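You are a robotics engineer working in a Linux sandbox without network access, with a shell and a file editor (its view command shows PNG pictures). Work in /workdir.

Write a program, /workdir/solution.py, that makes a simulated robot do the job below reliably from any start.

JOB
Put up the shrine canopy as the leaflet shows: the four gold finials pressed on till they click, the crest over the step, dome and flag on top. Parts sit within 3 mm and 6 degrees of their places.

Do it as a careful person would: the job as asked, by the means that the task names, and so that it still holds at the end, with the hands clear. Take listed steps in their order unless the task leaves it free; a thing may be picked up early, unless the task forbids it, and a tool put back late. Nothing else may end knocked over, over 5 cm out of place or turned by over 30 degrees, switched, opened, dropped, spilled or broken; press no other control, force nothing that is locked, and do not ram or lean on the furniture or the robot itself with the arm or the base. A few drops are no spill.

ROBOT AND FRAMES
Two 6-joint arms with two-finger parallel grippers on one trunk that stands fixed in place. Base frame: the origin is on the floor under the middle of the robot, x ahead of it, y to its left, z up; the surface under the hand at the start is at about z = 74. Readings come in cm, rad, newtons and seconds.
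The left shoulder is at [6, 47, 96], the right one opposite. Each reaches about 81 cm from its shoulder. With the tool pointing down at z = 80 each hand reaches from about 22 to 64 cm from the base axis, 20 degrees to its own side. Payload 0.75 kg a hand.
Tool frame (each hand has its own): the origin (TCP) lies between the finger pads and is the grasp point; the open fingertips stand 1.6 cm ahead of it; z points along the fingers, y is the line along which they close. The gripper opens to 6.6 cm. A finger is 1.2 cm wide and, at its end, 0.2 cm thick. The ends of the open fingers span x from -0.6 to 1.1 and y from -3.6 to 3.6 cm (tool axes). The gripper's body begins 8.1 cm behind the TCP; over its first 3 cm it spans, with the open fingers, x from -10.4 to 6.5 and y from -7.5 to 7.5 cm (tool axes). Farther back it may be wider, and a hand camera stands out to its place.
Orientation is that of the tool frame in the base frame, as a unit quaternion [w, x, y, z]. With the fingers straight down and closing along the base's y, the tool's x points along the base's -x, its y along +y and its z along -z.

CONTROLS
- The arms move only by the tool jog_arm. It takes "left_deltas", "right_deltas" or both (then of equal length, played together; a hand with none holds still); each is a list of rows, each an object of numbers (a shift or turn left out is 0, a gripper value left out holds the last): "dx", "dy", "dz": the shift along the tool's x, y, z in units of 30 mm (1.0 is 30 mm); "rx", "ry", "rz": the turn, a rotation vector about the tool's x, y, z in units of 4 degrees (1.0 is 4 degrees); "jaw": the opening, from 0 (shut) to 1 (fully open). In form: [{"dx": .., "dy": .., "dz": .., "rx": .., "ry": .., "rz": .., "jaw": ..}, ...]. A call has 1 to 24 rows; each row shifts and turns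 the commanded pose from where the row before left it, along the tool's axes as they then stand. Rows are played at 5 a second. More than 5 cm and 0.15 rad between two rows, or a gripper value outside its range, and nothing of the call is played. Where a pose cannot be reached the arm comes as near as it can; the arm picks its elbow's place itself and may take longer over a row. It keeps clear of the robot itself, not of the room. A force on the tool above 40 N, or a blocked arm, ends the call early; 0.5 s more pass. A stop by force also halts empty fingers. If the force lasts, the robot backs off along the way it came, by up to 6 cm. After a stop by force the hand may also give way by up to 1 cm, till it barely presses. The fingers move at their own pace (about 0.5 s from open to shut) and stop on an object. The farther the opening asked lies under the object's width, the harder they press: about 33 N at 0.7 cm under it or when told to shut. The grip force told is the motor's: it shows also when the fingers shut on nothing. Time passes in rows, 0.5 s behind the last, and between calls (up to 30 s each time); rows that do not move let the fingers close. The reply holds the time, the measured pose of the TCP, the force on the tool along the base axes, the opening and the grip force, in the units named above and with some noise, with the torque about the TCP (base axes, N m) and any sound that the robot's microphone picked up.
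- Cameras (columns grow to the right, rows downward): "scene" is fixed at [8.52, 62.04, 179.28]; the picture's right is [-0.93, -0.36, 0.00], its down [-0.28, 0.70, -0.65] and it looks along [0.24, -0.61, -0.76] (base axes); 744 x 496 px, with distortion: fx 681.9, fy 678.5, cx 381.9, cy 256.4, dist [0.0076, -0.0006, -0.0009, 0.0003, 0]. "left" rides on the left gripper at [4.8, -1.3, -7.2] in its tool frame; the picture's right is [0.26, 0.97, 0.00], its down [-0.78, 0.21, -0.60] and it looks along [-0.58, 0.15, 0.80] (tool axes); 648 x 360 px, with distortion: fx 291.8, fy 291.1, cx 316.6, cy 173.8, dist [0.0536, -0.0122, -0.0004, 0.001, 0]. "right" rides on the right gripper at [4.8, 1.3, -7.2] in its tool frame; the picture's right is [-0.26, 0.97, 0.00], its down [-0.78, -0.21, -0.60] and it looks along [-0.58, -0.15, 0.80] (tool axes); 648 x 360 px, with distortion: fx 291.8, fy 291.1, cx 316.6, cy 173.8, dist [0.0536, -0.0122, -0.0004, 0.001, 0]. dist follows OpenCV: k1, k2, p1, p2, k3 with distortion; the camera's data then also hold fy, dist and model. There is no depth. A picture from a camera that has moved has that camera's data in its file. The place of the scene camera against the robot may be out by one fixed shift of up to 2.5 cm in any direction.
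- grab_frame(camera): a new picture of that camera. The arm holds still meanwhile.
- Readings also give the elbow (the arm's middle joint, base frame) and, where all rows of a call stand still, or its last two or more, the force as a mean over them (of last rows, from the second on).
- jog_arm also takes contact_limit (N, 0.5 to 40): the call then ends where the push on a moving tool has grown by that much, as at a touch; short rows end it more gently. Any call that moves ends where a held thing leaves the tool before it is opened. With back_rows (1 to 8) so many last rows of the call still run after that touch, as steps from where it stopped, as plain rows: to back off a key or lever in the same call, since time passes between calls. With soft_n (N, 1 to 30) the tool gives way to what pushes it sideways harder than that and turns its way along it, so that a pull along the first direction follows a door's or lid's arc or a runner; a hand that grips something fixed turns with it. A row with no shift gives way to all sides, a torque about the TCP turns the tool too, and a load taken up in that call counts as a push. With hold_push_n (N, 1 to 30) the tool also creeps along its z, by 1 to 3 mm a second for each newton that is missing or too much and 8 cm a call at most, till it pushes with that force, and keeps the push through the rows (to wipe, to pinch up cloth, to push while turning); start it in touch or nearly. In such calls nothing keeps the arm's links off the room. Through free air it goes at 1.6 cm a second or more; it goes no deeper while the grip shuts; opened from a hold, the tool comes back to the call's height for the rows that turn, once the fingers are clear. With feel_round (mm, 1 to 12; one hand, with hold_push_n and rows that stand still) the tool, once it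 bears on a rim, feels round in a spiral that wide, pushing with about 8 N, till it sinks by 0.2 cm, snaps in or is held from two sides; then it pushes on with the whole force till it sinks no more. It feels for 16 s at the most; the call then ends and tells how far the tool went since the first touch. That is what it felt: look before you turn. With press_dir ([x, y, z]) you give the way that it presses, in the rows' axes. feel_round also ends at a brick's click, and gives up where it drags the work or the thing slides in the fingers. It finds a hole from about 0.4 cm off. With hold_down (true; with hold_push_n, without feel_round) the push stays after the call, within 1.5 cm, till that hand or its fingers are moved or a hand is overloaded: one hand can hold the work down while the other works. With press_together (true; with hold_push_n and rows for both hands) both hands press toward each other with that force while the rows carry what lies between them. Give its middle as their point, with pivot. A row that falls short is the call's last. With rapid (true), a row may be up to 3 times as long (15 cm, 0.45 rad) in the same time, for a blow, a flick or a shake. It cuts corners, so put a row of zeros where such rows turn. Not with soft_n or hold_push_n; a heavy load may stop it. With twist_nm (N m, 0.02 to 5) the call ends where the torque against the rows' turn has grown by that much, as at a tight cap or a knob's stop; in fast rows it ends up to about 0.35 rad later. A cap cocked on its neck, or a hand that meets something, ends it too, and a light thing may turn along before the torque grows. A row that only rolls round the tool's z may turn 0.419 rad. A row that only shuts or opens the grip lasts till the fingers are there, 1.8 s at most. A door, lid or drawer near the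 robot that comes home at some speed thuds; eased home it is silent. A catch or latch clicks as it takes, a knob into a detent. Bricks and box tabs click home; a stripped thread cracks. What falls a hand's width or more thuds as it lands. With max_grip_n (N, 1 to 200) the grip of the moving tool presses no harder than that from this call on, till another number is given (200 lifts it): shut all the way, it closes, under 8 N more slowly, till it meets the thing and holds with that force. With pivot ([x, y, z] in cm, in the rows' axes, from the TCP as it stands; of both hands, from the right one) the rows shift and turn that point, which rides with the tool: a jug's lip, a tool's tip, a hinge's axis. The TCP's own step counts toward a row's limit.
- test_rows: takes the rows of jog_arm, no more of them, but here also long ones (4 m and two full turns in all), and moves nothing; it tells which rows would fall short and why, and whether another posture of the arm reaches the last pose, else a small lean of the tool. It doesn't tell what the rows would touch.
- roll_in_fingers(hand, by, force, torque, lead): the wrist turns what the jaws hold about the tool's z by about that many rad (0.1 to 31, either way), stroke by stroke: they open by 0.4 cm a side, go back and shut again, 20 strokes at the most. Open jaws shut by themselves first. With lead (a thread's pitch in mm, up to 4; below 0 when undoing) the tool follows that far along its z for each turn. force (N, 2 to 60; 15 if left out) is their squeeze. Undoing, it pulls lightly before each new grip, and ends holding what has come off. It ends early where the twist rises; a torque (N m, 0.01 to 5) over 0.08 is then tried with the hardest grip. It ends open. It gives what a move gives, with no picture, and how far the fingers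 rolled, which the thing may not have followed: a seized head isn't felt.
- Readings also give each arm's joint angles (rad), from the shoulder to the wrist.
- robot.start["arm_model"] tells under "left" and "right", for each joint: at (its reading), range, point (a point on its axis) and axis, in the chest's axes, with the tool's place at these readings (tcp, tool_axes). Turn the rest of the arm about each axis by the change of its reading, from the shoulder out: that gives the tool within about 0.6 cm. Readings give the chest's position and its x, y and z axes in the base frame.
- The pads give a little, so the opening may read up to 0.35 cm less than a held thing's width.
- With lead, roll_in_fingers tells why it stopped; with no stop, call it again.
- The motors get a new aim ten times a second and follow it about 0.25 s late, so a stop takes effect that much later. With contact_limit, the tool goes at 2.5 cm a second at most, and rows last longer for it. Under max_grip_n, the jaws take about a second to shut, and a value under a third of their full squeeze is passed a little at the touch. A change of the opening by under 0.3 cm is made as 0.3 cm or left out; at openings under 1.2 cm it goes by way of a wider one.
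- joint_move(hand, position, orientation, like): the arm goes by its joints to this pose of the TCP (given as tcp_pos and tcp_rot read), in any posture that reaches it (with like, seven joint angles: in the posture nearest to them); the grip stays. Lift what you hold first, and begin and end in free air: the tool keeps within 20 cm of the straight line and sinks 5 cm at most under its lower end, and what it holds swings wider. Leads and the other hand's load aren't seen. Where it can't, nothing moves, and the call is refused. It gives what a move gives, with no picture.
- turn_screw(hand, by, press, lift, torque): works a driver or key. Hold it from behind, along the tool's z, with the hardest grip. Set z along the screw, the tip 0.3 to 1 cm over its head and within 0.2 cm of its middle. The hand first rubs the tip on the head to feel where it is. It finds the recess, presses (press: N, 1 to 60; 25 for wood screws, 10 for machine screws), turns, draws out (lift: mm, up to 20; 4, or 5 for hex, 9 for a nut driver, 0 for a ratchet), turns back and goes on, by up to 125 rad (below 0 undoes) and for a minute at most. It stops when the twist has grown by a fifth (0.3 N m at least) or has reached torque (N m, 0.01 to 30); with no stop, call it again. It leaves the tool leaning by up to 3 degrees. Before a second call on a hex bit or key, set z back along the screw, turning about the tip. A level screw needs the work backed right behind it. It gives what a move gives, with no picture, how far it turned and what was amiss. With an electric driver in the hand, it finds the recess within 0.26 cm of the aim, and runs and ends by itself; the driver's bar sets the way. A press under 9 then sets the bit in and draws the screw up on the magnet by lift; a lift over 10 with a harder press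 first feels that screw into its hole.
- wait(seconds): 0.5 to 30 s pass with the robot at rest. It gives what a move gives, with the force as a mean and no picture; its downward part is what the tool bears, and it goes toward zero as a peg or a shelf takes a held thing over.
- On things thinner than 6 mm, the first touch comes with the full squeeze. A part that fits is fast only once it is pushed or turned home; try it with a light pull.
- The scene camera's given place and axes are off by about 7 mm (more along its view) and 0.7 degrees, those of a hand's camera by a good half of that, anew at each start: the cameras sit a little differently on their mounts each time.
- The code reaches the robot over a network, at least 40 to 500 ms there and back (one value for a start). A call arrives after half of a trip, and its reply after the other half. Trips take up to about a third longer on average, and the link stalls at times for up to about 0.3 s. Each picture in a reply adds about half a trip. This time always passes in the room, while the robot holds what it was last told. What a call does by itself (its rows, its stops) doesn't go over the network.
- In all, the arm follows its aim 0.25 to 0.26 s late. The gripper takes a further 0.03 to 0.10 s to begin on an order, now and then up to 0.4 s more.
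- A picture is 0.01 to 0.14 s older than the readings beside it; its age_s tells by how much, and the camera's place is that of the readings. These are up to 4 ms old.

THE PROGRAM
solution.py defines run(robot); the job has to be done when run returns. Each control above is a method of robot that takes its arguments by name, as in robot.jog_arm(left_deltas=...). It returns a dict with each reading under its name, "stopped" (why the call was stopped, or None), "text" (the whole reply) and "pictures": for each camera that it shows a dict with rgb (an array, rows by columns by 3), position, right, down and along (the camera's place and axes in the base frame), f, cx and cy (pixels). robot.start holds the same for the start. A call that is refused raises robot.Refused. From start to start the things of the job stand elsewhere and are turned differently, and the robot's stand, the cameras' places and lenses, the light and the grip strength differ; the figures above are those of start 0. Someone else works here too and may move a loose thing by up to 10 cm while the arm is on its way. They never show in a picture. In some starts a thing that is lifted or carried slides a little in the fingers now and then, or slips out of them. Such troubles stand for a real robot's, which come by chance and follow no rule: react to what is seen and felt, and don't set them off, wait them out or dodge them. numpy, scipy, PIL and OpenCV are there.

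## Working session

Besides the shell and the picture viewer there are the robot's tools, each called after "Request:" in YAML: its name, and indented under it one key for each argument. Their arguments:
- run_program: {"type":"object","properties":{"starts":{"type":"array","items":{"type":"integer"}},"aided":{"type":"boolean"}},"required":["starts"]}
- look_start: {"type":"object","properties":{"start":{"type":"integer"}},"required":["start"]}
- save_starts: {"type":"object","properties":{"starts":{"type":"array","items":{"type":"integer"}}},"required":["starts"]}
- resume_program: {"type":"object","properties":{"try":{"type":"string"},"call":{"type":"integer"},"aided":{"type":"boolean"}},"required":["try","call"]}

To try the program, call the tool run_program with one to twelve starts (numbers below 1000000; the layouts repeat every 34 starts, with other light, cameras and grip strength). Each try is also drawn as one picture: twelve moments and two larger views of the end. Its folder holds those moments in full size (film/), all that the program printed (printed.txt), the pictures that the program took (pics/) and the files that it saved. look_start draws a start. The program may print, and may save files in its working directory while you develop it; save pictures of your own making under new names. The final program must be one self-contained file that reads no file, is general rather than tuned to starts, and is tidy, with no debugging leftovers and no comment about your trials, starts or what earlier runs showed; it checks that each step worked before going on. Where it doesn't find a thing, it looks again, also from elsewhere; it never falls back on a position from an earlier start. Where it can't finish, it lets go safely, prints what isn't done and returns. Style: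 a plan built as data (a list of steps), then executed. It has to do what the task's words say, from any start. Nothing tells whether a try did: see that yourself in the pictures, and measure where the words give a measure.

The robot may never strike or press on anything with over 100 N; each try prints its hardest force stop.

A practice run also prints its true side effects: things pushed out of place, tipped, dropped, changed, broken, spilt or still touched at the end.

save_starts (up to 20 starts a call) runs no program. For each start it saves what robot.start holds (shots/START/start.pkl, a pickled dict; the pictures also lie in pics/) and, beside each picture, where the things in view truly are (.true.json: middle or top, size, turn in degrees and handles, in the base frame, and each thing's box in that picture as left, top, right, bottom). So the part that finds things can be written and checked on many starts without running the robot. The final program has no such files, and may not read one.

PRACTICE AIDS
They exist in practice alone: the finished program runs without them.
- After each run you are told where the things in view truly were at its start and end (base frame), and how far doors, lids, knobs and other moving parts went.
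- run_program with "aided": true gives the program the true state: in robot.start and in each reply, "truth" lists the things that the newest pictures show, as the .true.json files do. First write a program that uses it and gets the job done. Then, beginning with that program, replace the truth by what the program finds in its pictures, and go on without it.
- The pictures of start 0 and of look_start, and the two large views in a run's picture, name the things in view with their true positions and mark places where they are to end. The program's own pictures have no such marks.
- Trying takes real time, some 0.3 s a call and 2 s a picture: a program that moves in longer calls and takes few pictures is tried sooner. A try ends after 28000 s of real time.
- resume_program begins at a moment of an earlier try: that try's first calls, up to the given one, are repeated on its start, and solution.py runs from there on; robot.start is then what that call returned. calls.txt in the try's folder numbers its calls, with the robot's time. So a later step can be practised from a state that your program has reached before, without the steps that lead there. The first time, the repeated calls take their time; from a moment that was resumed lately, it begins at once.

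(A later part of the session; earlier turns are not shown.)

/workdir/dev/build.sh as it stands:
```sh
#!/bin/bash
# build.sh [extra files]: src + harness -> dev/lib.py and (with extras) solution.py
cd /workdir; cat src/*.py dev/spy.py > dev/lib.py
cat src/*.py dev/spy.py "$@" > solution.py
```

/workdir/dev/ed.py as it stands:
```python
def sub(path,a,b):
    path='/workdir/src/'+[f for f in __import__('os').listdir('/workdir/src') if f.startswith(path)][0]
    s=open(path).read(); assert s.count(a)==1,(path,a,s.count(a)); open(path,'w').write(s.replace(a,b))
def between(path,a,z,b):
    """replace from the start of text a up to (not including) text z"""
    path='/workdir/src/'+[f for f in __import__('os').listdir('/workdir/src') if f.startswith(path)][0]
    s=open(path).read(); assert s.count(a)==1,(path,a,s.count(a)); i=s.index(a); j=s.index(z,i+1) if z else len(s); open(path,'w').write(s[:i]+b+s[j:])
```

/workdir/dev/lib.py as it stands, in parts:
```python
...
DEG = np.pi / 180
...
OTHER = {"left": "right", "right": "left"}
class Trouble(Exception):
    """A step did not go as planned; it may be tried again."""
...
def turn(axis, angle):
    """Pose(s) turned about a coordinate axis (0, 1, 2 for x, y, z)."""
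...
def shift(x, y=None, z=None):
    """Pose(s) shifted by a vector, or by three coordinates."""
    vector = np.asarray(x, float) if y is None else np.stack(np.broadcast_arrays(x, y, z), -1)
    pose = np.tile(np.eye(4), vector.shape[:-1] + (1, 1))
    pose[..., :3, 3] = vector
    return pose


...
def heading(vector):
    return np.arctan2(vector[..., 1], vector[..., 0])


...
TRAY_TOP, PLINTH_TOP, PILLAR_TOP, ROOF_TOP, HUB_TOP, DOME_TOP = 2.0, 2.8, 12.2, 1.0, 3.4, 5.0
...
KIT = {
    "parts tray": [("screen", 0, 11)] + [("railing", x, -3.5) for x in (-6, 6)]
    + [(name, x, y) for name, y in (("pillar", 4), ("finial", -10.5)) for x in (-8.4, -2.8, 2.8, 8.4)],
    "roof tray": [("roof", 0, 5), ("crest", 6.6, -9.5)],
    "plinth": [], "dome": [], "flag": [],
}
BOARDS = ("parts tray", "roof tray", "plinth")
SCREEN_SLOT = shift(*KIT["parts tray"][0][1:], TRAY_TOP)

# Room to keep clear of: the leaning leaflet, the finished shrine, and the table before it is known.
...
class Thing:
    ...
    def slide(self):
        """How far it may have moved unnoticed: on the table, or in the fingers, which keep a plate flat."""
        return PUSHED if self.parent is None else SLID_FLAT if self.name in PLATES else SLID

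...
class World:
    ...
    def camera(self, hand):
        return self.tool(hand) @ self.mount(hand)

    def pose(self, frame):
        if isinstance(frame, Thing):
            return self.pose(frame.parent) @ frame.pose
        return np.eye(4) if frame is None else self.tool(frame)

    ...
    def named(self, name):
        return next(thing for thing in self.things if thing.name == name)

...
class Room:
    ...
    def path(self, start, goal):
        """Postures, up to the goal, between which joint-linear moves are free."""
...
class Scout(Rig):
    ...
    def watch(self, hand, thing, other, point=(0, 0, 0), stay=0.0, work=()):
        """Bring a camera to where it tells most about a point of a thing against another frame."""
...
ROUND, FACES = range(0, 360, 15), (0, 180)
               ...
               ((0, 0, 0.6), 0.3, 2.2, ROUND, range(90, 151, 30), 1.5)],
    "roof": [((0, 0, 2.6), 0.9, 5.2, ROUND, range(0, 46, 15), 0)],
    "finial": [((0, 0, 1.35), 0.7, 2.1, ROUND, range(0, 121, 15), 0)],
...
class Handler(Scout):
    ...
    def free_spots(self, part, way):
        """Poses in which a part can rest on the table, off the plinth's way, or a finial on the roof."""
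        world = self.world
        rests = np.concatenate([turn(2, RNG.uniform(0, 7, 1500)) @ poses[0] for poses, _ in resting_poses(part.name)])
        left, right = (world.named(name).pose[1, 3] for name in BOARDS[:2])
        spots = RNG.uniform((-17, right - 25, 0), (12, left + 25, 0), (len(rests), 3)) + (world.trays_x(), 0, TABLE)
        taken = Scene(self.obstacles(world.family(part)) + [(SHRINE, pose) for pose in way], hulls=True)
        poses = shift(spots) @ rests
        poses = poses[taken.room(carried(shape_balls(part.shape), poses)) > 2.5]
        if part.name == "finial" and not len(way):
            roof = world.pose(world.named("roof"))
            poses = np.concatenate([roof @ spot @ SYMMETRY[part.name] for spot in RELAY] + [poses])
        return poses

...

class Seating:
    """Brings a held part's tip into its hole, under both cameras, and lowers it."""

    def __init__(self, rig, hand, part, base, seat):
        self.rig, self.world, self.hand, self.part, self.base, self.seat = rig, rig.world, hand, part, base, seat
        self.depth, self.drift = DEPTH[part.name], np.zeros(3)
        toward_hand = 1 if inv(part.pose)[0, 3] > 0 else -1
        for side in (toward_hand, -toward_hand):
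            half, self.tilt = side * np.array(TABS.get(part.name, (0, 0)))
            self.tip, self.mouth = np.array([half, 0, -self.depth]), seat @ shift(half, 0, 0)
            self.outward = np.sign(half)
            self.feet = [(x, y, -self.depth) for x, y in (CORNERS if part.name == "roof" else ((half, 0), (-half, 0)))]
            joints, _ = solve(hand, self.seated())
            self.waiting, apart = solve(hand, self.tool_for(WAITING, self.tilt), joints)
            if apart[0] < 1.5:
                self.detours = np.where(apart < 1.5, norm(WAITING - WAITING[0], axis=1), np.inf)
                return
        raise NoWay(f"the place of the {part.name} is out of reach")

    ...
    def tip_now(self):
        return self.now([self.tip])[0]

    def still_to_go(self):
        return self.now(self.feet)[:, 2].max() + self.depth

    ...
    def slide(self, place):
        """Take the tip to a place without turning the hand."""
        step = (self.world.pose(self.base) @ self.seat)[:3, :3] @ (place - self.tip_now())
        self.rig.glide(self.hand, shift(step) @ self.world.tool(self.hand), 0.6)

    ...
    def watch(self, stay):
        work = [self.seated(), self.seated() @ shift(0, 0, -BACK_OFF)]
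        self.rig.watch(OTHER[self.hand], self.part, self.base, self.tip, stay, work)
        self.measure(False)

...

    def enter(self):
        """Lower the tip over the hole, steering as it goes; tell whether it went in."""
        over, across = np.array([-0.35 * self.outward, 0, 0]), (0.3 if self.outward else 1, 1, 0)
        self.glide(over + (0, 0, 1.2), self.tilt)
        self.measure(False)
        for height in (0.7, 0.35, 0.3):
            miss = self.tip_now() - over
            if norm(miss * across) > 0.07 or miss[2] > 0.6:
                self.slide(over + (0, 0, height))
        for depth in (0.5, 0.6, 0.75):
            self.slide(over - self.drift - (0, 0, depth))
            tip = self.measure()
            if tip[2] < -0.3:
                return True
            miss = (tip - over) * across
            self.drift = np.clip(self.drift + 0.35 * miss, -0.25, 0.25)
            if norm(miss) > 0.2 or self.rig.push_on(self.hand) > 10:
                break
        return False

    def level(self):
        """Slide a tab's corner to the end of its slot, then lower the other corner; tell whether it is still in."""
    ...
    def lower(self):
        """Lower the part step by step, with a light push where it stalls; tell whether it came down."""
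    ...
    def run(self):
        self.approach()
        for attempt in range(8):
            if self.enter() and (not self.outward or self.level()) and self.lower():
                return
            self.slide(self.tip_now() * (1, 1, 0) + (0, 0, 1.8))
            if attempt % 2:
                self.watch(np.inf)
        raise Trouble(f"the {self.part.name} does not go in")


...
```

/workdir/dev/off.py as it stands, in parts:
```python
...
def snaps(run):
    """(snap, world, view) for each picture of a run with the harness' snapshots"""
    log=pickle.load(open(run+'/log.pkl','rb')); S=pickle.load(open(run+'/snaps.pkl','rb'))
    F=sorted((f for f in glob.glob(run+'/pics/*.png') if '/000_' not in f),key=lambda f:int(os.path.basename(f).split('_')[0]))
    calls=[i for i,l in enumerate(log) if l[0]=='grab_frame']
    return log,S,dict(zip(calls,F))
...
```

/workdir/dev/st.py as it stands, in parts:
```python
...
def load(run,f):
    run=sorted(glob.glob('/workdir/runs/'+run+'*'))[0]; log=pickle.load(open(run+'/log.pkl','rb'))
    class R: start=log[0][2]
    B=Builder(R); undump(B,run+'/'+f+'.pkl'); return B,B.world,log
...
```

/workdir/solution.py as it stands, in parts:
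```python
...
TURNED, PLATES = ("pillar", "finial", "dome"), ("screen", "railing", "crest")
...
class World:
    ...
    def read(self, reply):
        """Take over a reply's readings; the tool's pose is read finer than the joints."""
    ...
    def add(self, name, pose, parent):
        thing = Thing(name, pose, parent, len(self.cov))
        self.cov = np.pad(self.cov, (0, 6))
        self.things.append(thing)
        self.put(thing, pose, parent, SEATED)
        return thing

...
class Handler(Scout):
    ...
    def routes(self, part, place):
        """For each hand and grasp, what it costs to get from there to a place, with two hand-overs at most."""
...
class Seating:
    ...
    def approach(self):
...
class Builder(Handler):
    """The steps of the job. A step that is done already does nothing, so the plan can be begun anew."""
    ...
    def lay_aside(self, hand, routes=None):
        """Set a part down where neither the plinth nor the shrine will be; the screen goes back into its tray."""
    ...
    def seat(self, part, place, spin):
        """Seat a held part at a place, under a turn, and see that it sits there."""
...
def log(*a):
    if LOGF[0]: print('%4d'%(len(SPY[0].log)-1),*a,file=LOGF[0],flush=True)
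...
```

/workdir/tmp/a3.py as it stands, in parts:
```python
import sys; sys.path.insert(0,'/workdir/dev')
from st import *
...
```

```bash
cd /workdir && cat > tmp/e7.py <<'E'
import sys; sys.path.insert(0,'/workdir/dev')
from ed import *
sub('70','''    "roof": [((0, 0, 2.6), 0.9, 5.2, ROUND, range(0, 46, 15), 0)],''','''    "roof": [((0, 0, 2.6), 0.9, 5.2, ROUND, (0, 12, 22, 32, 45), 0)],''')
sub('20','''SCREEN_SLOT = shift(*KIT["parts tray"][0][1:], TRAY_TOP)
''','''SCREEN_SLOT, ROOF_SPOT = (shift(*KIT[tray][0][1:], TRAY_TOP) for tray in BOARDS[:2])
''')
sub('80','''        """Poses in which a part can rest on the table, off the plinth's way, or a finial on the roof."""
        world = self.world
''','''        """Poses in which a part can rest: off the plinth's way on the table, else on the roof or on its tray."""
        world = self.world
        if part.name == "roof":
            return world.pose(world.named("roof tray")) @ ROOF_SPOT @ turn(2, np.arange(-12, 13, 4) * DEG)
''')
sub('80','''"""Poses in which a part can rest: off the plinth's way on the table, else on the roof or on its tray."""''',
 '''"""Poses in which a part can rest off the plinth's way; a finial also on the roof, the roof only on its tray."""''')
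sub('85','''

class Seating:''','''# The cameras can be off by more than a hole forgives. A tip that keeps landing on the rim is aimed beside the hole:
# so far, and in a direction so much turned from that in which the watching camera looks.
SEARCH = [(0, 0)] * 3 + [(0.18 + 0.015 * k, 2.4 * k) for k in range(6)]


class Seating:''')
sub('85','''            self.tip, self.mouth = np.array([half, 0, -self.depth]), seat @ shift(half, 0, 0)
            self.outward = np.sign(half)
''','''            self.tip, self.outward = np.array([half, 0, -self.depth]), np.sign(half)
            self.mouth = seat @ shift(half, 0, 0)
''')
sub('85','''    def enter(self):''','''    def aim_beside(self, distance, angle):
        """Take the mouth of the hole to lie a little off its place; a slot only crosswise."""
        mouth = self.seat @ shift(self.tip[0], 0, 0)
        sight = -(inv(self.world.pose(self.base) @ mouth) @ self.world.camera(OTHER[self.hand]))[:, 3]
        angle += heading(sight * (not self.outward, 1, 1, 1))
        self.mouth = mouth @ shift(distance * np.cos(angle) * (not self.outward), distance * np.sin(angle), 0)

    def enter(self):''')
sub('85','''            if tip[2] < -0.3:
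                return True
''','''            if tip[2] < -0.3 and (self.outward or self.still_to_go() < self.depth - 0.15):
                return True
''')
between('85','''        for attempt in range(8):''','''        raise Trouble(f"the {self.part.name} does not go in")''','''        misses = 0
        for attempt in range(len(SEARCH)):
            self.aim_beside(*SEARCH[misses])
            if not self.enter():
                misses += 1
            elif (not self.outward or self.level()) and self.lower():
                return
            self.slide(self.tip_now() * (1, 1, 0) + (0, 0, 1.8))
            if attempt in (1, 5):
                self.watch(np.inf)
''')
E
python3 tmp/e7.py; awk 'length>120 {print FILENAME":"FNR": "$0}' src/*.py; cat dev/x_tip.py | head -30; ls dev
```

```text
# ---- test only: tip the screen on purpose before it is checked
_chk=Builder.check_screen
def _tipped(self, base, seat):
    if not hasattr(self,'tipped'):
        self.tipped=True
        W=self.world; s=W.named('screen'); place=Place(W.named(base),seat,SYMMETRY['screen'])
        sign=1 if self.robot.start['clock']==0 and int(abs(self.robot.start['left_tcp_pos'][0])*100)%2 else -1
        self.set_upright(s, Place(place.base, seat@shift(0,0,-0.7)@turn(0,sign*5*DEG)@shift(0,0,0.7), place.turns))
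        log('TIPPED',sign,true_finial(self,s))
        W.put(s,seat,place.base,SEATED); s.seat=seat
    _chk(self,base,seat)
PLAN[[p[1] for p in PLAN].index(_chk)]=("see that the screen is still upright",_tipped,BACK)
bench.py
build.sh
crop.py
e18.py
ed.py
explore_base.py
final.sh
hist.py
kin.py
last.py
lay.py
lib.py
mock.py
mont.py
off.py
plan_view.py
plot.py
spy.py
st.py
sum.py
tr.py
vis0.py
x_tip.py
```

```bash
cd /workdir && cat > dev/x_bias.py <<'E'


# ---- test only: wrong seats, and a roof that has to be laid aside
_init=Seating.__init__; _R=np.random.default_rng(int(time.time()*1000)%100000); _done=set()
def _biased(self,rig,hand,part,base,seat):
    if part.name in('flag','screen','crest','dome') or (part.name in('finial','pillar','railing') and part.name not in _done):
        _done.add(part.name); a=_R.uniform(0,7); b=np.array([np.cos(a),np.sin(a),0])*(0.24 if part.name=='flag' else 0.3)
        if part.name in PLATES: b=np.array([0,0.2*np.sign(b[1]),0])
        log('BIAS',part.name,b); seat=seat@shift(b)
    _init(self,rig,hand,part,base,seat)
Seating.__init__=_biased
_seat=Builder.seat
def _aside(self,part,place,spin):
    if part.name=='roof' and 'roof' not in _done:
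        _done.add('roof'); hand=part.parent; Seating(self,hand,part,place.base,place.seat@spin).approach()
        self.lay_aside(hand,self.routes(part,place)); raise Trouble('TEST roof laid aside')
    _seat(self,part,place,spin)
Builder.seat=_aside
E
bash dev/build.sh dev/x_bias.py && python3 -c "import ast;ast.parse(open('solution.py').read())"
```

```text
(no output)
```

Request:
run_program:
  starts: [104,112,113,114,115,116]
  aided: true

```text
start 104: the program ran to its end; ended at 1580 s after 1362 calls; force stops 0; side effects: none; picture: runs/036_start104/film.png
truly, at the start (base frame, cm): canopy plinth middle [50.5, -2.8, 75.4], turned -93.0 degrees; pillar middle [56.8, 34.5, 82.4], turned -93.0 degrees; pillar middle [56.5, 28.9, 82.4], turned -93.0 degrees; pillar middle [56.3, 23.3, 82.4], turned -93.0 degrees; pillar middle [56.1, 17.7, 82.4], turned -93.0 degrees; back screen middle [63.4, 25.8, 80.7], turned -93.0 degrees; side railing middle [49.2, 32.4, 77.2], turned -93.0 degrees; side railing middle [48.7, 20.4, 77.2], turned -93.0 degrees; canopy roof middle [58.4, -33.2, 77.7], turned -98.0 degrees; dome middle [31.9, -24.7, 76.5], turned -171.0 degrees; saffron flag middle [34.3, -11.2, 74.4], turned -55.0 degrees; crest middle [43.1, -37.6, 77.6], turned -98.0 degrees; gold finial middle [42.3, 35.1, 77.7], turned -93.0 degrees; gold finial middle [42.1, 29.5, 77.7], turned -93.0 degrees; gold finial middle [41.8, 23.9, 77.7], turned -93.0 degrees; gold finial middle [41.6, 18.3, 77.7], turned -93.0 degrees
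truly, at the end (base frame, cm): canopy plinth middle [41.2, 0.3, 75.4], turned -92.0 degrees; pillar middle [48.2, 7.4, 83.2], turned -119.0 degrees; pillar middle [36.4, 7.8, 83.2], turned -121.0 degrees; pillar middle [47.8, -7.3, 83.2], turned -137.0 degrees; back screen middle [48.1, 0.0, 81.5], turned -92.0 degrees; side railing middle [42.0, -7.2, 78.0], turned -2.0 degrees; side railing middle [42.4, 7.6, 78.0], turned 178.0 degrees; canopy roof middle [42.0, 0.2, 90.7], turned -92.0 degrees; dome middle [42.1, 0.2, 94.3], turned -11.0 degrees; saffron flag middle [42.1, -1.2, 99.4], turned -92.0 degrees; crest middle [35.2, 0.3, 91.6], turned -92.0 degrees; gold finial middle [47.8, -7.3, 91.7], turned 44.0 degrees; gold finial middle [36.0, -7.0, 91.7], turned -32.0 degrees; gold finial middle [36.4, 7.8, 91.7], turned -106.0 degrees; gold finial middle [48.2, 7.4, 91.7], turned -90.0 degrees; roof board middle [53.5, -32.4, 75.0], turned -98.0 degrees
roof: TEST roof laid aside
flag: the flag does not go in
look the shrine over: the flag has shifted
The shrine canopy is up.

start 112: the program ran to its end; ended at 2010 s after 1419 calls; force stops 0; side effects: none; picture: runs/036_start112/film.png
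truly, at the start (base frame, cm): canopy plinth middle [57.5, 1.5, 75.4], turned -102.0 degrees; pillar middle [61.1, 40.4, 82.4], turned -87.0 degrees; pillar middle [61.4, 34.8, 82.4], turned -87.0 degrees; pillar middle [61.7, 29.2, 82.4], turned -87.0 degrees; pillar middle [61.9, 23.6, 82.4], turned -87.0 degrees; back screen middle [68.5, 32.3, 80.7], turned -87.0 degrees; side railing middle [53.8, 37.6, 77.2], turned -87.0 degrees; side railing middle [54.3, 25.6, 77.2], turned -87.0 degrees; canopy roof middle [62.0, -26.5, 77.7], turned -90.0 degrees; dome middle [43.1, -49.2, 77.1], turned -109.0 degrees; saffron flag middle [42.6, 0.5, 74.4], turned -22.0 degrees; crest middle [47.5, -33.1, 77.6], turned -90.0 degrees; gold finial middle [46.7, 39.7, 77.7], turned -87.0 degrees; gold finial middle [46.9, 34.1, 77.7], turned -87.0 degrees; gold finial middle [47.2, 28.5, 77.7], turned -87.0 degrees; gold finial middle [47.4, 22.9, 77.7], turned -87.0 degrees
truly, at the end (base frame, cm): canopy plinth middle [45.4, 0.0, 75.4], turned -88.0 degrees; pillar middle [40.7, -7.4, 83.2], turned -133.0 degrees; pillar middle [40.2, 7.3, 83.2], turned -120.0 degrees; pillar middle [52.5, -7.1, 83.2], turned -164.0 degrees; back screen middle [52.3, 0.2, 81.5], turned -88.0 degrees; side railing middle [46.6, -7.4, 78.0], turned -178.0 degrees; canopy roof middle [46.4, 0.2, 90.7], turned -88.0 degrees; dome middle [46.4, 0.3, 94.3], turned 142.0 degrees; saffron flag middle [46.5, -1.1, 99.4], turned -89.0 degrees; crest middle [39.6, 0.1, 91.6], turned -88.0 degrees; gold finial middle [52.5, -7.1, 91.7], turned 48.0 degrees; gold finial middle [40.2, 7.3, 91.7], turned -149.0 degrees; gold finial middle [52.0, 7.7, 91.7], turned -75.0 degrees; gold finial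 middle [40.7, -7.4, 91.7], turned 152.0 degrees
roof: TEST roof laid aside
back right finial: the finial does not go in
The shrine canopy is up.

start 113: the program ran to its end; ended at 2070 s after 1313 calls; force stops 0; side effects: none; picture: runs/036_start113/film.png
truly, at the start (base frame, cm): canopy plinth middle [49.7, -5.8, 75.4], turned -68.0 degrees; pillar middle [53.6, 33.3, 82.4], turned -100.0 degrees; pillar middle [52.7, 27.8, 82.4], turned -100.0 degrees; pillar middle [51.8, 22.3, 82.4], turned -100.0 degrees; pillar middle [50.8, 16.7, 82.4], turned -100.0 degrees; back screen middle [59.1, 23.9, 80.7], turned -100.0 degrees; side railing middle [45.8, 32.2, 77.2], turned -100.0 degrees; side railing middle [43.8, 20.4, 77.2], turned -100.0 degrees; canopy roof middle [53.7, -33.1, 77.7], turned -94.0 degrees; dome middle [32.3, -11.1, 77.1], turned 174.0 degrees; saffron flag middle [28.0, -24.7, 74.4], turned 92.0 degrees; crest middle [38.7, -38.7, 77.6], turned -94.0 degrees; gold finial middle [39.3, 35.7, 77.7], turned -100.0 degrees; gold finial middle [38.4, 30.2, 77.7], turned -100.0 degrees; gold finial middle [37.5, 24.7, 77.7], turned -100.0 degrees; gold finial middle [36.5, 19.2, 77.7], turned -100.0 degrees
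truly, at the end (base frame, cm): canopy plinth middle [36.8, -0.1, 75.4], turned -89.0 degrees; pillar middle [31.9, -7.6, 83.2], turned -147.0 degrees; pillar middle [43.8, -7.4, 83.2], turned -147.0 degrees; pillar middle [43.5, 7.4, 83.2], turned -132.0 degrees; back screen middle [43.6, 0.1, 81.5], turned -89.0 degrees; side railing middle [37.6, 7.3, 78.0], turned -179.0 degrees; canopy roof middle [37.7, -0.1, 90.7], turned -89.0 degrees; dome middle [37.7, 0.0, 94.3], turned 175.0 degrees; saffron flag middle [37.8, -1.5, 99.4], turned -87.0 degrees; crest middle [30.9, -0.2, 91.6], turned -89.0 degrees; gold finial middle [43.8, -7.4, 91.7], turned 62.0 degrees; gold finial middle [43.5, 7.4, 91.7], turned -164.0 degrees; gold finial middle [31.7, 7.2, 91.7], turned -119.0 degrees; gold finial middle [31.9, -7.6, 91.7], turned -148.0 degrees; roof board middle [48.6, -32.8, 75.0], turned -94.0 degrees
roof: TEST roof laid aside
back right finial: the finial does not go in
The shrine canopy is up.

start 114: the program ran to its end; ended at 1634 s after 1490 calls; force stops 0; side effects: none; picture: runs/036_start114/film.png
truly, at the start (base frame, cm): canopy plinth middle [57.5, -18.3, 75.4], turned -103.0 degrees; pillar middle [62.2, 17.3, 82.4], turned -99.0 degrees; pillar middle [61.3, 11.8, 82.4], turned -99.0 degrees; pillar middle [60.4, 6.2, 82.4], turned -99.0 degrees; pillar middle [59.5, 0.7, 82.4], turned -99.0 degrees; back screen middle [67.8, 7.9, 80.7], turned -99.0 degrees; side railing middle [54.5, 16.1, 77.2], turned -99.0 degrees; side railing middle [52.5, 4.3, 77.2], turned -99.0 degrees; canopy roof middle [63.3, -47.1, 77.7], turned -88.0 degrees; dome middle [40.4, -25.4, 77.1], turned 162.0 degrees; saffron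 flag middle [38.6, -52.7, 74.4], turned 32.0 degrees; crest middle [49.0, -54.1, 77.6], turned -88.0 degrees; gold finial middle [47.9, 19.6, 77.7], turned -99.0 degrees; gold finial middle [47.0, 14.1, 77.7], turned -99.0 degrees; gold finial middle [46.1, 8.6, 77.7], turned -99.0 degrees; gold finial middle [45.2, 3.0, 77.7], turned -99.0 degrees
truly, at the end (base frame, cm): canopy plinth middle [45.8, -13.6, 75.4], turned -91.0 degrees; pillar middle [40.8, -20.9, 83.2], turned 164.0 degrees; pillar middle [41.0, -6.1, 83.2], turned -121.0 degrees; pillar middle [52.8, -6.2, 83.2], turned -135.0 degrees; back screen middle [52.6, -13.6, 81.5], turned -91.0 degrees; side railing middle [46.8, -6.2, 78.0], turned 180.0 degrees; side railing middle [46.7, -21.0, 78.0], turned 179.0 degrees; canopy roof middle [46.8, -13.5, 90.7], turned -91.0 degrees; dome middle [46.9, -13.6, 94.3], turned 158.0 degrees; saffron flag middle [46.9, -14.9, 99.4], turned -90.0 degrees; crest middle [40.1, -13.4, 91.6], turned -91.0 degrees; gold finial middle [52.8, -6.2, 91.7], turned -17.0 degrees; gold finial middle [41.0, -6.1, 91.7], turned -31.0 degrees; gold finial middle [40.8, -20.9, 91.7], turned 30.0 degrees; gold finial middle [52.6, -21.0, 91.7], turned -1.0 degrees
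left railing: the railing has shifted in the fingers
roof: TEST roof laid aside
The shrine canopy is up.

start 115: the program ran to its end; ended at 1507 s after 1285 calls; force stops 0; side effects: none; picture: runs/036_start115/film.png
truly, at the start (base frame, cm): canopy plinth middle [51.1, -11.3, 75.4], turned -91.0 degrees; pillar middle [53.7, 22.7, 82.4], turned -101.0 degrees; pillar middle [52.7, 17.2, 82.4], turned -101.0 degrees; pillar middle [51.6, 11.7, 82.4], turned -101.0 degrees; pillar middle [50.5, 6.2, 82.4], turned -101.0 degrees; back screen middle [59.0, 13.1, 80.7], turned -101.0 degrees; side railing middle [45.9, 21.7, 77.2], turned -101.0 degrees; side railing middle [43.6, 10.0, 77.2], turned -101.0 degrees; canopy roof middle [53.2, -43.5, 77.7], turned -98.0 degrees; dome middle [39.9, -33.6, 77.9], turned -98.0 degrees; saffron flag middle [33.9, -14.2, 74.4], turned -155.0 degrees; crest middle [37.9, -48.1, 77.6], turned -98.0 degrees; gold finial middle [39.5, 25.4, 77.7], turned -101.0 degrees; gold finial middle [38.4, 19.9, 77.7], turned -101.0 degrees; gold finial middle [37.4, 14.4, 77.7], turned -101.0 degrees; gold finial middle [36.3, 8.9, 77.7], turned -101.0 degrees
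truly, at the end (base frame, cm): canopy plinth middle [36.7, -7.7, 75.4], turned -90.0 degrees; pillar middle [31.6, -15.2, 83.2], turned -45.0 degrees; pillar middle [31.7, -0.4, 83.2], turned -120.0 degrees; pillar middle [43.4, -15.2, 83.2], turned 144.0 degrees; back screen middle [43.5, -7.7, 81.5], turned -90.0 degrees; side railing middle [37.6, -15.1, 78.0], turned 180.0 degrees; canopy roof middle [37.5, -7.9, 90.7], turned -90.0 degrees; dome middle [37.6, -7.8, 94.3], turned -69.0 degrees; saffron flag middle [37.6, -9.2, 99.4], turned -88.0 degrees; crest middle [30.8, -7.9, 91.6], turned -90.0 degrees; gold finial middle [31.6, -15.2, 91.7], turned -149.0 degrees; gold finial middle [31.7, -0.4, 91.7], turned -136.0 degrees; gold finial middle [43.5, -0.4, 91.7], turned -120.0 degrees; gold finial middle [43.4, -15.2, 91.7], turned -120.0 degrees; roof board middle [48.2, -42.8, 75.0], turned -98.0 degrees
back screen: the screen has shifted in the fingers
roof: TEST roof laid aside
The shrine canopy is up.

start 116: the program ran to its end; ended at 1913 s after 1557 calls; force stops 0; side effects: none; picture: runs/036_start116/film.png
truly, at the start (base frame, cm): canopy plinth middle [50.7, -20.5, 75.4], turned -88.0 degrees; pillar middle [51.0, 21.4, 82.4], turned -81.0 degrees; pillar middle [51.9, 15.9, 82.4], turned -81.0 degrees; pillar middle [52.7, 10.4, 82.4], turned -81.0 degrees; pillar middle [53.6, 4.8, 82.4], turned -81.0 degrees; back screen middle [59.2, 14.2, 80.7], turned -81.0 degrees; side railing middle [44.0, 17.9, 77.2], turned -81.0 degrees; side railing middle [45.8, 6.0, 77.2], turned -81.0 degrees; canopy roof middle [53.8, -49.9, 77.7], turned -99.0 degrees; dome middle [33.0, -23.2, 77.1], turned -84.0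 degrees; saffron flag middle [27.4, -62.3, 74.5], turned -88.0 degrees; crest middle [38.4, -54.1, 77.6], turned -99.0 degrees; gold finial middle [36.7, 19.2, 77.7], turned -81.0 degrees; gold finial middle [37.5, 13.7, 77.7], turned -81.0 degrees; gold finial middle [38.4, 8.1, 77.7], turned -81.0 degrees; gold finial middle [39.3, 2.6, 77.7], turned -81.0 degrees
truly, at the end (base frame, cm): canopy plinth middle [36.3, -12.9, 75.4], turned -92.0 degrees; pillar middle [43.4, -5.7, 83.2], turned -91.0 degrees; pillar middle [31.6, -5.3, 83.2], turned -106.0 degrees; pillar middle [31.1, -20.1, 83.2], turned 178.0 degrees; pillar middle [42.9, -20.5, 83.2], turned -79.0 degrees; back screen middle [43.1, -13.1, 81.5], turned -92.0 degrees; side railing middle [37.5, -5.5, 78.0], turned -2.0 degrees; side railing middle [36.9, -20.3, 78.0], turned 178.0 degrees; canopy roof middle [37.3, -13.0, 90.7], turned -92.0 degrees; dome middle [37.3, -13.0, 94.3], turned -72.0 degrees; saffron flag middle [38.6, -12.4, 99.4], turned 23.0 degrees; crest middle [30.5, -12.8, 91.6], turned -92.0 degrees; gold finial middle [31.6, -5.3, 91.7], turned -137.0 degrees; gold finial middle [31.1, -20.1, 91.7], turned 86.0 degrees; gold finial middle [42.9, -20.5, 91.7], turned -77.0 degrees; gold finial middle [43.4, -5.7, 91.7], turned -60.0 degrees
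right railing: the railing does not sit in its place
left railing: the railing does not sit in its place
back right pillar: the pillar does not go in
roof: TEST roof laid aside
flag: the dome is not where it was
The shrine canopy is up.
```

```bash
cd /workdir && python3 dev/sum.py 036 | cut -c1-150; awk '/== flag/{f=1} f' runs/036_start116/log.txt | cut -c1-230 | awk 'NR<22 || /confirm|reloc|TROUBLE|follow|seated|insist|hand_over| flag /' ; awk '/== flag/{f=1} f' runs/036_start116/log.txt | tail -22 | cut -c1-200
```

```text
## 036_start104 1362 END t 1579.8 cpu 262 bad,flagyaw ([], 0.0)
    566 TEST roof laid aside | _aside @ roof
   1233 the flag does not go in | _aside new seat run @ flag
   1281 the flag has shifted | inspect @ look the shrine over
## 036_start112 1419 END t 2010.2 cpu 271 bad,flagyaw (['crest[-0.3  0.1  0. ]', 'dome[-0.3  0.1  0. ]'], -1.0)
    659 TEST roof laid aside | _aside @ roof
    878 the finial does not go in | _aside new seat run @ back right finial
## 036_start113 1313 END t 2069.6 cpu 256 bad,flagyaw ([], 2.0)
    646 TEST roof laid aside | _aside @ roof
    868 the finial does not go in | _aside new seat run @ back right finial
## 036_start114 1490 END t 1634.4 cpu 279 bad,flagyaw ([], 1.0)
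    427 the railing has shifted in the fingers | _aside new seat run approach @ left railing
    771 TEST roof laid aside | _aside @ roof
## 036_start115 1285 END t 1506.6 cpu 262 bad,flagyaw ([], 2.0)
    158 the screen has shifted in the fingers | _aside new seat run approach @ back screen
    719 TEST roof laid aside | _aside @ roof
## 036_start116 1557 END t 1912.8 cpu 336 bad,flagyaw (['flag[-1.9  1.4  0. ]'], 115.0)
    297 the railing does not sit in its place | _aside new seat @ right railing
    631 the pillar does not go in | _aside new seat run @ back right pillar
    845 TEST roof laid aside | _aside @ roof
   1381 the dome is not where it was | _aside new seat run lower measure _ins insist @ flag
1266 == flag t 1553.0 cpu 269
1266 flag right 721 115.0 [0.   1.27 0.36]
1275       close 5.0 True [ 0.02  0.15 -0.05] [1.7, -0.4, 4.1]
1276       close 2.0 True [ 0.01 -0.03  0.08] [4.0, -1.3, 4.1]
1279       close 0 True [ 0.01 -0.01 -0.07] [4.5, -1.0, 5.7]
1296       close 5.0 True [-0.08 -0.27 -0.16] [0.8, -0.3, 4.1]
1297       close 2.0 True [0.02 0.07 0.04] [2.2, -0.3, 4.0]
1299       close 0 True [ 0.04 -0.03  0.06] [-0.8, 2.7, 5.1]
1304    hand_over right flag True 58/85 21/32
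1304 BIAS flag [0.16 0.18 0.  ]
1309 REFUSED joint_move it found no way there; nothing moved
1318    tip [0.15 0.22 2.93] rot [0.17 0.11 0.71] [-5.1, 7.4, -0.3] 20/31 48/65 0/0 74/92 [([37.2, -14.8, 103.9], 0)]
1321    tip [-0.04  0.02  1.04] rot [-0.17  0.19  0.04] [7.5, -10.9, -1.5] 22/31 35/53 0/0 71/89 [([37.0, -14.6, 102.1], 0)]
1327    tip [ 0.    0.09 -0.25] rot [0.27 0.76 0.13] [4.7, -5.6, 6.9] 22/32 37/59 0/0 58/81 [([37.0, -14.7, 100.9], 0)]
1330    tip [ 0.03  0.12 -0.24] rot [ 0.16  0.25 -2.98] [13.9, -16.8, 3.9] 24/33 42/55 0/0 78/85 [([37.0, -14.6, 100.9], 0)]
1333    tip [ 0.11  0.04 -0.17] rot [ 0.22 -1.08 -7.3 ] [14.6, -16.9, 3.3] 24/36 48/53 0/0 76/81 [([37.0, -14.6, 100.9], 1)]
1337    tip [0.04 0.12 1.1 ] rot [ 0.11 -0.07 -0.53] [13.2, -17.7, 0.5] 33/41 55/59 0/0 73/91 [([37.2, -14.6, 102.1], 0)]
1343    tip [-0.04 -0.04 -0.09] rot [ 0.26 -0.66 -0.52] [10.4, -12.0, 0.5] 29/39 44/49 0/0 76/79 [([37.1, -14.5, 100.9], 1)]
1346    tip [-0.01 -0.06 -0.1 ] rot [ 0.1  -0.97 -0.42] [8.9, -10.3, 4.8] 33/41 43/46 0/0 81/85 [([37.1, -14.6, 100.9], 1)]
1349    tip [ 0.1  -0.06 -0.09] rot [ 0.12 -2.37 -0.45] [8.3, -9.6, 9.1] 33/41 47/55 0/0 73/79 [([37.1, -14.7, 100.9], 2)]
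1355    tip [ 0.12 -0.06  1.84] rot [ 0.21 -2.27 -0.96] [1.7, -2.6, -4.6] 27/39 52/59 0/0 75/92 [([37.1, -14.8, 102.8], 2)]
1381 !! TROUBLE the dome is not where it was | fit bring _aside new seat run lower measure _ins insist
1392    confirm plinth True 458/604 [ 37.15 -13.05  74.03] rel None
1404    confirm dome False 19/73 [ 37.22 -13.05  92.51] rel [-0.06  0.    3.42  0.57  0.42  0.89]
1417    confirm dome True 45/81 [ 37.3  -13.12  92.53] rel None
1441    hand_over left flag True 33/36 63/80
1441 BIAS flag [-0.22 -0.1   0.  ]
1543    confirm flag True 39/65 [ 37.43 -13.01  97.48] rel [-0.   -0.05  5.02  1.01  0.57  1.96]
1543    seated [-0.   -0.05  0.02  1.01  0.57  1.96] 39/65 [([38.6, -12.4, 99.4], 0)]
1549    insist [('plinth', '200/220', array([ 37.25, -12.87,  73.99,   0.09,   0.11, -91.8 ])), ('roof', '200/220', array([ 0.02,  0.07, 15.05, -0.11,  0.02, -0.05])), ('crest', '0/0', array([ 0.08, -6.74,  1.  , -0.05,  0.29,  0.
1555    insist [('plinth', '251/301', array([ 37.24, -12.89,  73.99,   0.09,   0.1 , -91.79])), ('roof', '251/301', array([ 0.02,  0.07, 15.05, -0.11,  0.02, -0.05])), ('crest', '0/0', array([ 0.08, -6.74,  1.  , -0.05,  0.29,  0.
1472    tip [0.02 0.07 1.22] rot [0.09 0.05 0.01] [15.3, 5.8, -3.5] 62/75 36/44 3/3 42/44 [([38.4, -12.5, 102.1], 0)]
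1477    tip [-0.02  0.03  0.01] rot [ 0.53 -0.46  0.41] [4.1, 1.9, 9.2] 66/78 46/52 9/9 35/38 [([38.4, -12.6, 100.9], 1)]
1480    tip [0.   0.07 0.02] rot [ 1.1  -0.96  0.45] [-0.9, -0.9, 8.7] 68/78 41/50 9/9 37/39 [([38.4, -12.6, 100.9], 2)]
1483    tip [0.03 0.06 0.02] rot [ 1.86 -1.55  0.51] [2.2, 1.4, 11.2] 68/78 43/49 7/7 35/40 [([38.4, -12.7, 100.9], 3)]
1488    tip [ 0.03 -0.04  1.8 ] rot [ 1.84 -1.71  0.54] [1.6, 1.0, -5.5] 63/75 34/35 2/2 58/70 [([38.4, -12.7, 102.7], 3)]
1491    tip [ 0.02 -0.01  1.49] rot [ 0.19 -0.27  0.19] [0.4, -0.7, 2.7] 65/77 29/32 4/4 56/70 [([38.4, -12.6, 102.3], 1)]
1496    tip [ 0.05 -0.02 -0.02] rot [ 0.83 -0.94  0.24] [8.1, 1.9, 9.2] 71/80 29/31 8/8 53/67 [([38.4, -12.7, 100.9], 2)]
1499    tip [0.04 0.04 0.  ] rot [ 1.88 -1.3   0.29] [5.9, 1.7, 10.4] 67/79 26/31 7/7 47/62 [([38.4, -12.7, 100.9], 3)]
1503    tip [-0.02  0.05  1.3 ] rot [-0.02 -0.29  0.  ] [-12.0, -5.2, 0.8] 65/76 35/37 2/2 50/62 [([38.4, -12.8, 102.2], 1)]
1508    tip [-0.01 -0.03 -0.01] rot [ 0.32 -0.84  0.44] [4.1, 1.6, 8.9] 65/74 24/27 6/6 53/67 [([38.4, -12.8, 100.9], 1)]
1511    tip [-0.01 -0.02 -0.  ] rot [ 0.9  -1.39  0.46] [-1.0, -0.9, 9.3] 67/76 23/27 8/8 50/64 [([38.4, -12.8, 100.9], 2)]
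1514    tip [ 0.01 -0.    0.01] rot [ 1.48 -2.03  0.47] [3.8, 0.9, 11.0] 68/78 26/28 8/8 50/66 [([38.4, -12.8, 100.9], 3)]
1518    tip [-0.02  0.02  1.1 ] rot [ 0.03  0.14 -0.13] [-14.6, -8.1, 0.7] 62/74 33/35 2/4 46/65 [([38.5, -12.4, 102.0], 0)]
1523    tip [ 0.04  0.02 -0.41] rot [0.07 0.05 0.3 ] [3.0, 1.5, 4.1] 63/73 28/31 1/1 45/61 [([38.5, -12.4, 100.4], 0)]
1526    tip [ 0.02  0.03 -1.25] rot [0.3  0.23 0.36] [3.9, 1.8, 4.5] 57/69 30/38 1/1 42/59 [([38.5, -12.4, 99.6], 0)]
1529    tip [ 0.    0.04 -1.4 ] rot [0.54 0.04 0.1 ] [8.1, 3.2, -2.5] 64/75 24/34 1/1 46/60 [([38.5, -12.5, 99.5], 1)]
1543    confirm flag True 39/65 [ 37.43 -13.01  97.48] rel [-0.   -0.05  5.02  1.01  0.57  1.96]
1543    seated [-0.   -0.05  0.02  1.01  0.57  1.96] 39/65 [([38.6, -12.4, 99.4], 0)]
1543 == look the shrine over t 1884.9 cpu 333
1549    insist [('plinth', '200/220', array([ 37.25, -12.87,  73.99,   0.09,   0.11, -91.8 ])), ('roof', '200/220', array([ 0.02,  0.07, 15.05, -0.11,  0.02, -0.05])), ('crest', '0/0', array([ 0.08, -
1555    insist [('plinth', '251/301', array([ 37.24, -12.89,  73.99,   0.09,   0.1 , -91.79])), ('roof', '251/301', array([ 0.02,  0.07, 15.05, -0.11,  0.02, -0.05])), ('crest', '0/0', array([ 0.08, -
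1557 END t 1912.8 cpu 336
```

```bash
cd /workdir && cat tmp/z2.py; cat dev/hist.py
```

```text
"""z2.py run:name[:ix]:call ... zoomed overlays"""
import sys; sys.path.insert(0,'/workdir/dev')
from off import *
ims=[]; C={}
for a in sys.argv[1:]:
    r,name,*ix,k=a.split(':'); run=sorted(glob.glob('/workdir/runs/'+r+'*'),key=len)[0]; k=int(k)
    if run not in C: C[run]=snaps(run)
    log,S,F=C[run]; s=min(S,key=lambda s:abs(s['call']-k)); W,v=restore_snap(log,s,F)
    cand=[(t,u[2]) for t,u in zip(W.things,s['things']) if t.name==name]
    t,sn=cand[int(ix[0])] if ix else max(cand,key=lambda c:c[1][1]-c[1][0])
    P=apply(inv(W.camera(v.hand))@W.pose(t),t.shape.corners); px=np.clip(v.lens.project(P),0,v.lens.size); c=(px.min(0)+px.max(0))/2; r_=max(25,(px.max(0)-px.min(0)).max()/2+10)
    sc=200/r_; M=np.array([[sc,0,200-sc*c[0]],[0,sc,200-sc*c[1]]])
    im=cv2.warpAffine(np.clip(v.image,0,255).astype(np.uint8),M,(400,400),flags=cv2.INTER_CUBIC)
    things=[t]+[u for u in W.things if u is not t and not u.lost]
    placed=W.in_camera(v.hand,things); e=visible_edges(v.lens,placed,1); p,n,m=e.drawn(v.lens,placed)
    off=v.find_edges(p,n,e.sides,np.full(len(p),2.5)) if len(p) else []
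    for q,o in zip(p,off): cv2.circle(im,tuple(int(x) for x in M@np.r_[q,1]),2,(0,255,0) if abs(o)<1.2 else (255,0,255),-1)
    cv2.putText(im,'%s %d %s %s'%(r[4:],s['call'],v.hand,sn),(4,14),0,0.5,(0,255,255),1); ims.append(im)
while len(ims)%4: ims.append(0*ims[0])
cv2.imwrite('/workdir/tmp/m1.png',np.vstack([np.hstack(ims[i:i+4]) for i in range(0,len(ims),4)])[...,::-1])
"""hist.py run name from: changes of a thing's truth against the plinth"""
import pickle,numpy as np,sys,glob
run=sorted(glob.glob('/workdir/runs/'+sys.argv[1]+'*'),key=len)[0]
log=pickle.load(open(run+'/log.pkl','rb')); last={}
for i,(n,k,rep) in enumerate(log):
    T=rep.get('truth') or []; P=[t for t in T if t['name']=='canopy plinth']
    if not P or i<int(sys.argv[3]): continue
    p=P[0]; a=np.radians(p['yaw']); R=np.array([[np.cos(a),-np.sin(a)],[np.sin(a),np.cos(a)]])
    for t in T:
        l=np.r_[R.T@(np.array(t['centre'][:2])-p['centre'][:2])-(0,.9),t['centre'][2]]
        if sys.argv[2] in t['name'] and abs(l[:2]).max()<11:
            key=tuple(np.sign(np.round(l[:2]/5)))
            if key not in last or np.abs(l-last[key][0]).max()>.17 or abs(t['tilt']-last[key][1])>1: print(i,n,k.get('hand',''),l.round(2),'tilt',t['tilt']); last[key]=l,t['tilt']
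```

```bash
cd /workdir && awk '$1>=1355 && $1<=1472' runs/036_start116/log.txt | cut -c1-200; python3 - <<'E'
import pickle
S=pickle.load(open('/workdir/runs/036_start116/snaps.pkl','rb'))
print([(s['call'],s['hand'],[t[2] for t in s['things'] if t[0]=='flag'][0]) for s in S if 1378<s['call']<1470 or s['call']>1528])
E
python3 tmp/z2.py 036_start116:flag:{1424,1428,1435,1441,1442,1453,1454,1471,1533,1534,1538,1543,1549,1555}
```

```text
1355    tip [ 0.12 -0.06  1.84] rot [ 0.21 -2.27 -0.96] [1.7, -2.6, -4.6] 27/39 52/59 0/0 75/92 [([37.1, -14.8, 102.8], 2)]
1358    tip [0.02 0.05 1.12] rot [ 0.09 -0.29 -0.09] [-10.3, 12.8, -3.0] 29/39 65/69 0/0 74/91 [([37.2, -14.8, 102.1], 1)]
1364    tip [ 0.05 -0.08 -0.13] rot [ 0.08 -1.04 -0.64] [5.8, -6.1, 8.0] 30/39 52/53 0/0 62/76 [([37.2, -14.9, 100.9], 1)]
1367    tip [ 0.02 -0.08 -0.13] rot [-0.56 -1.78 -0.37] [6.4, -8.4, 9.9] 35/41 52/56 0/0 62/83 [([37.3, -14.9, 100.9], 1)]
1370    tip [ 0.09 -0.07 -0.12] rot [-0.89 -2.37 -0.29] [4.8, -6.7, 10.4] 35/42 51/55 0/0 64/85 [([37.3, -15.0, 100.9], 1)]
1374    tip [0.23 0.26 1.13] rot [ 0.11  0.03 -0.13] [-10.4, 15.7, -4.7] 34/41 58/65 0/0 72/88 [([37.5, -14.9, 102.1], 1)]
1378    tip [-0.02 -0.08 -0.42] rot [-0.07  0.21 -0.38] [7.7, -10.2, 1.7] 32/41 48/49 0/0 34/81 [([37.2, -14.6, 100.5], 1)]
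1381    tip [ 0.02  0.08 -0.96] rot [0.16 0.67 0.15] [2.9, -4.1, 3.8] 30/40 39/44 0/0 19/80 [([37.4, -14.6, 99.9], 1)]
1381 !! TROUBLE the dome is not where it was | fit bring _aside new seat run lower measure _ins insist
1392    confirm plinth True 458/604 [ 37.15 -13.05  74.03] rel None
1404    confirm dome False 19/73 [ 37.22 -13.05  92.51] rel [-0.06  0.    3.42  0.57  0.42  0.89]
1417    confirm dome True 45/81 [ 37.3  -13.12  92.53] rel None
1430       close 5.0 True [ 0.02  0.13 -0.11] [-5.1, -10.8, -0.6]
1433       close 2.0 True [-0.15  0.06 -0.04] [-0.6, -0.8, 2.5]
1436       close 0 True [-0.    0.04 -0.06] [-8.7, -17.9, -2.8]
1441    hand_over left flag True 33/36 63/80
1441 BIAS flag [-0.22 -0.1   0.  ]
1454    tip [ 0.14 -0.1   3.02] rot [-0.03 -0.52 -0.27] [-0.3, 0.2, 2.3] 68/80 27/30 1/2 39/44 [([38.6, -12.8, 103.9], 1)]
1457    tip [-0.   -0.14  1.31] rot [ 0.01 -0.06  0.38] [3.5, 1.2, 5.0] 69/79 38/44 3/3 38/44 [([38.5, -12.8, 102.2], 1)]
1462    tip [ 0.03 -0.03 -0.01] rot [ 0.51 -0.33  0.67] [2.1, 0.1, 8.2] 67/78 38/49 6/6 38/43 [([38.5, -12.7, 100.9], 1)]
1465    tip [0.03 0.   0.01] rot [ 1.21 -0.63  1.09] [5.1, 1.0, 9.4] 64/76 43/51 7/7 35/37 [([38.4, -12.7, 100.9], 2)]
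1468    tip [0.03 0.04 0.01] rot [ 2.24 -1.24  1.12] [4.7, 0.6, 11.7] 71/81 46/54 8/8 35/39 [([38.4, -12.7, 100.9], 3)]
1472    tip [0.02 0.07 1.22] rot [0.09 0.05 0.01] [15.3, 5.8, -3.5] 62/75 36/44 3/3 42/44 [([38.4, -12.5, 102.1], 0)]
[(1380, 'left', (30, 40)), (1381, 'right', (39, 44)), (1389, 'right', (26, 28)), (1392, 'right', (3, 4)), (1396, 'right', (17, 25)), (1400, 'right', (0, 0)), (1404, 'right', (0, 0)), (1408, 'right', (0, 0)), (1411, 'right', (0, 0)), (1414, 'right', (0, 0)), (1417, 'right', (0, 0)), (1422, 'left', (27, 38)), (1425, 'right', (71, 73)), (1430, 'right', (63, 72)), (1434, 'right', (70, 77)), (1440, 'left', (33, 36)), (1441, 'right', (63, 80)), (1449, 'right', (64, 79)), (1453, 'right', (68, 80)), (1454, 'left', (27, 30)), (1456, 'right', (69, 79)), (1457, 'left', (38, 44)), (1461, 'right', (67, 78)), (1462, 'left', (38, 49)), (1464, 'right', (64, 76)), (1465, 'left', (43, 51)), (1467, 'right', (71, 81)), (1468, 'left', (46, 54)), (1529, 'left', (24, 34)), (1533, 'right', (59, 70)), (1534, 'left', (32, 37)), (1540, 'right', (53, 75)), (1543, 'right', (39, 65)), (1549, 'left', (26, 28)), (1555, 'right', (53, 72))]
```

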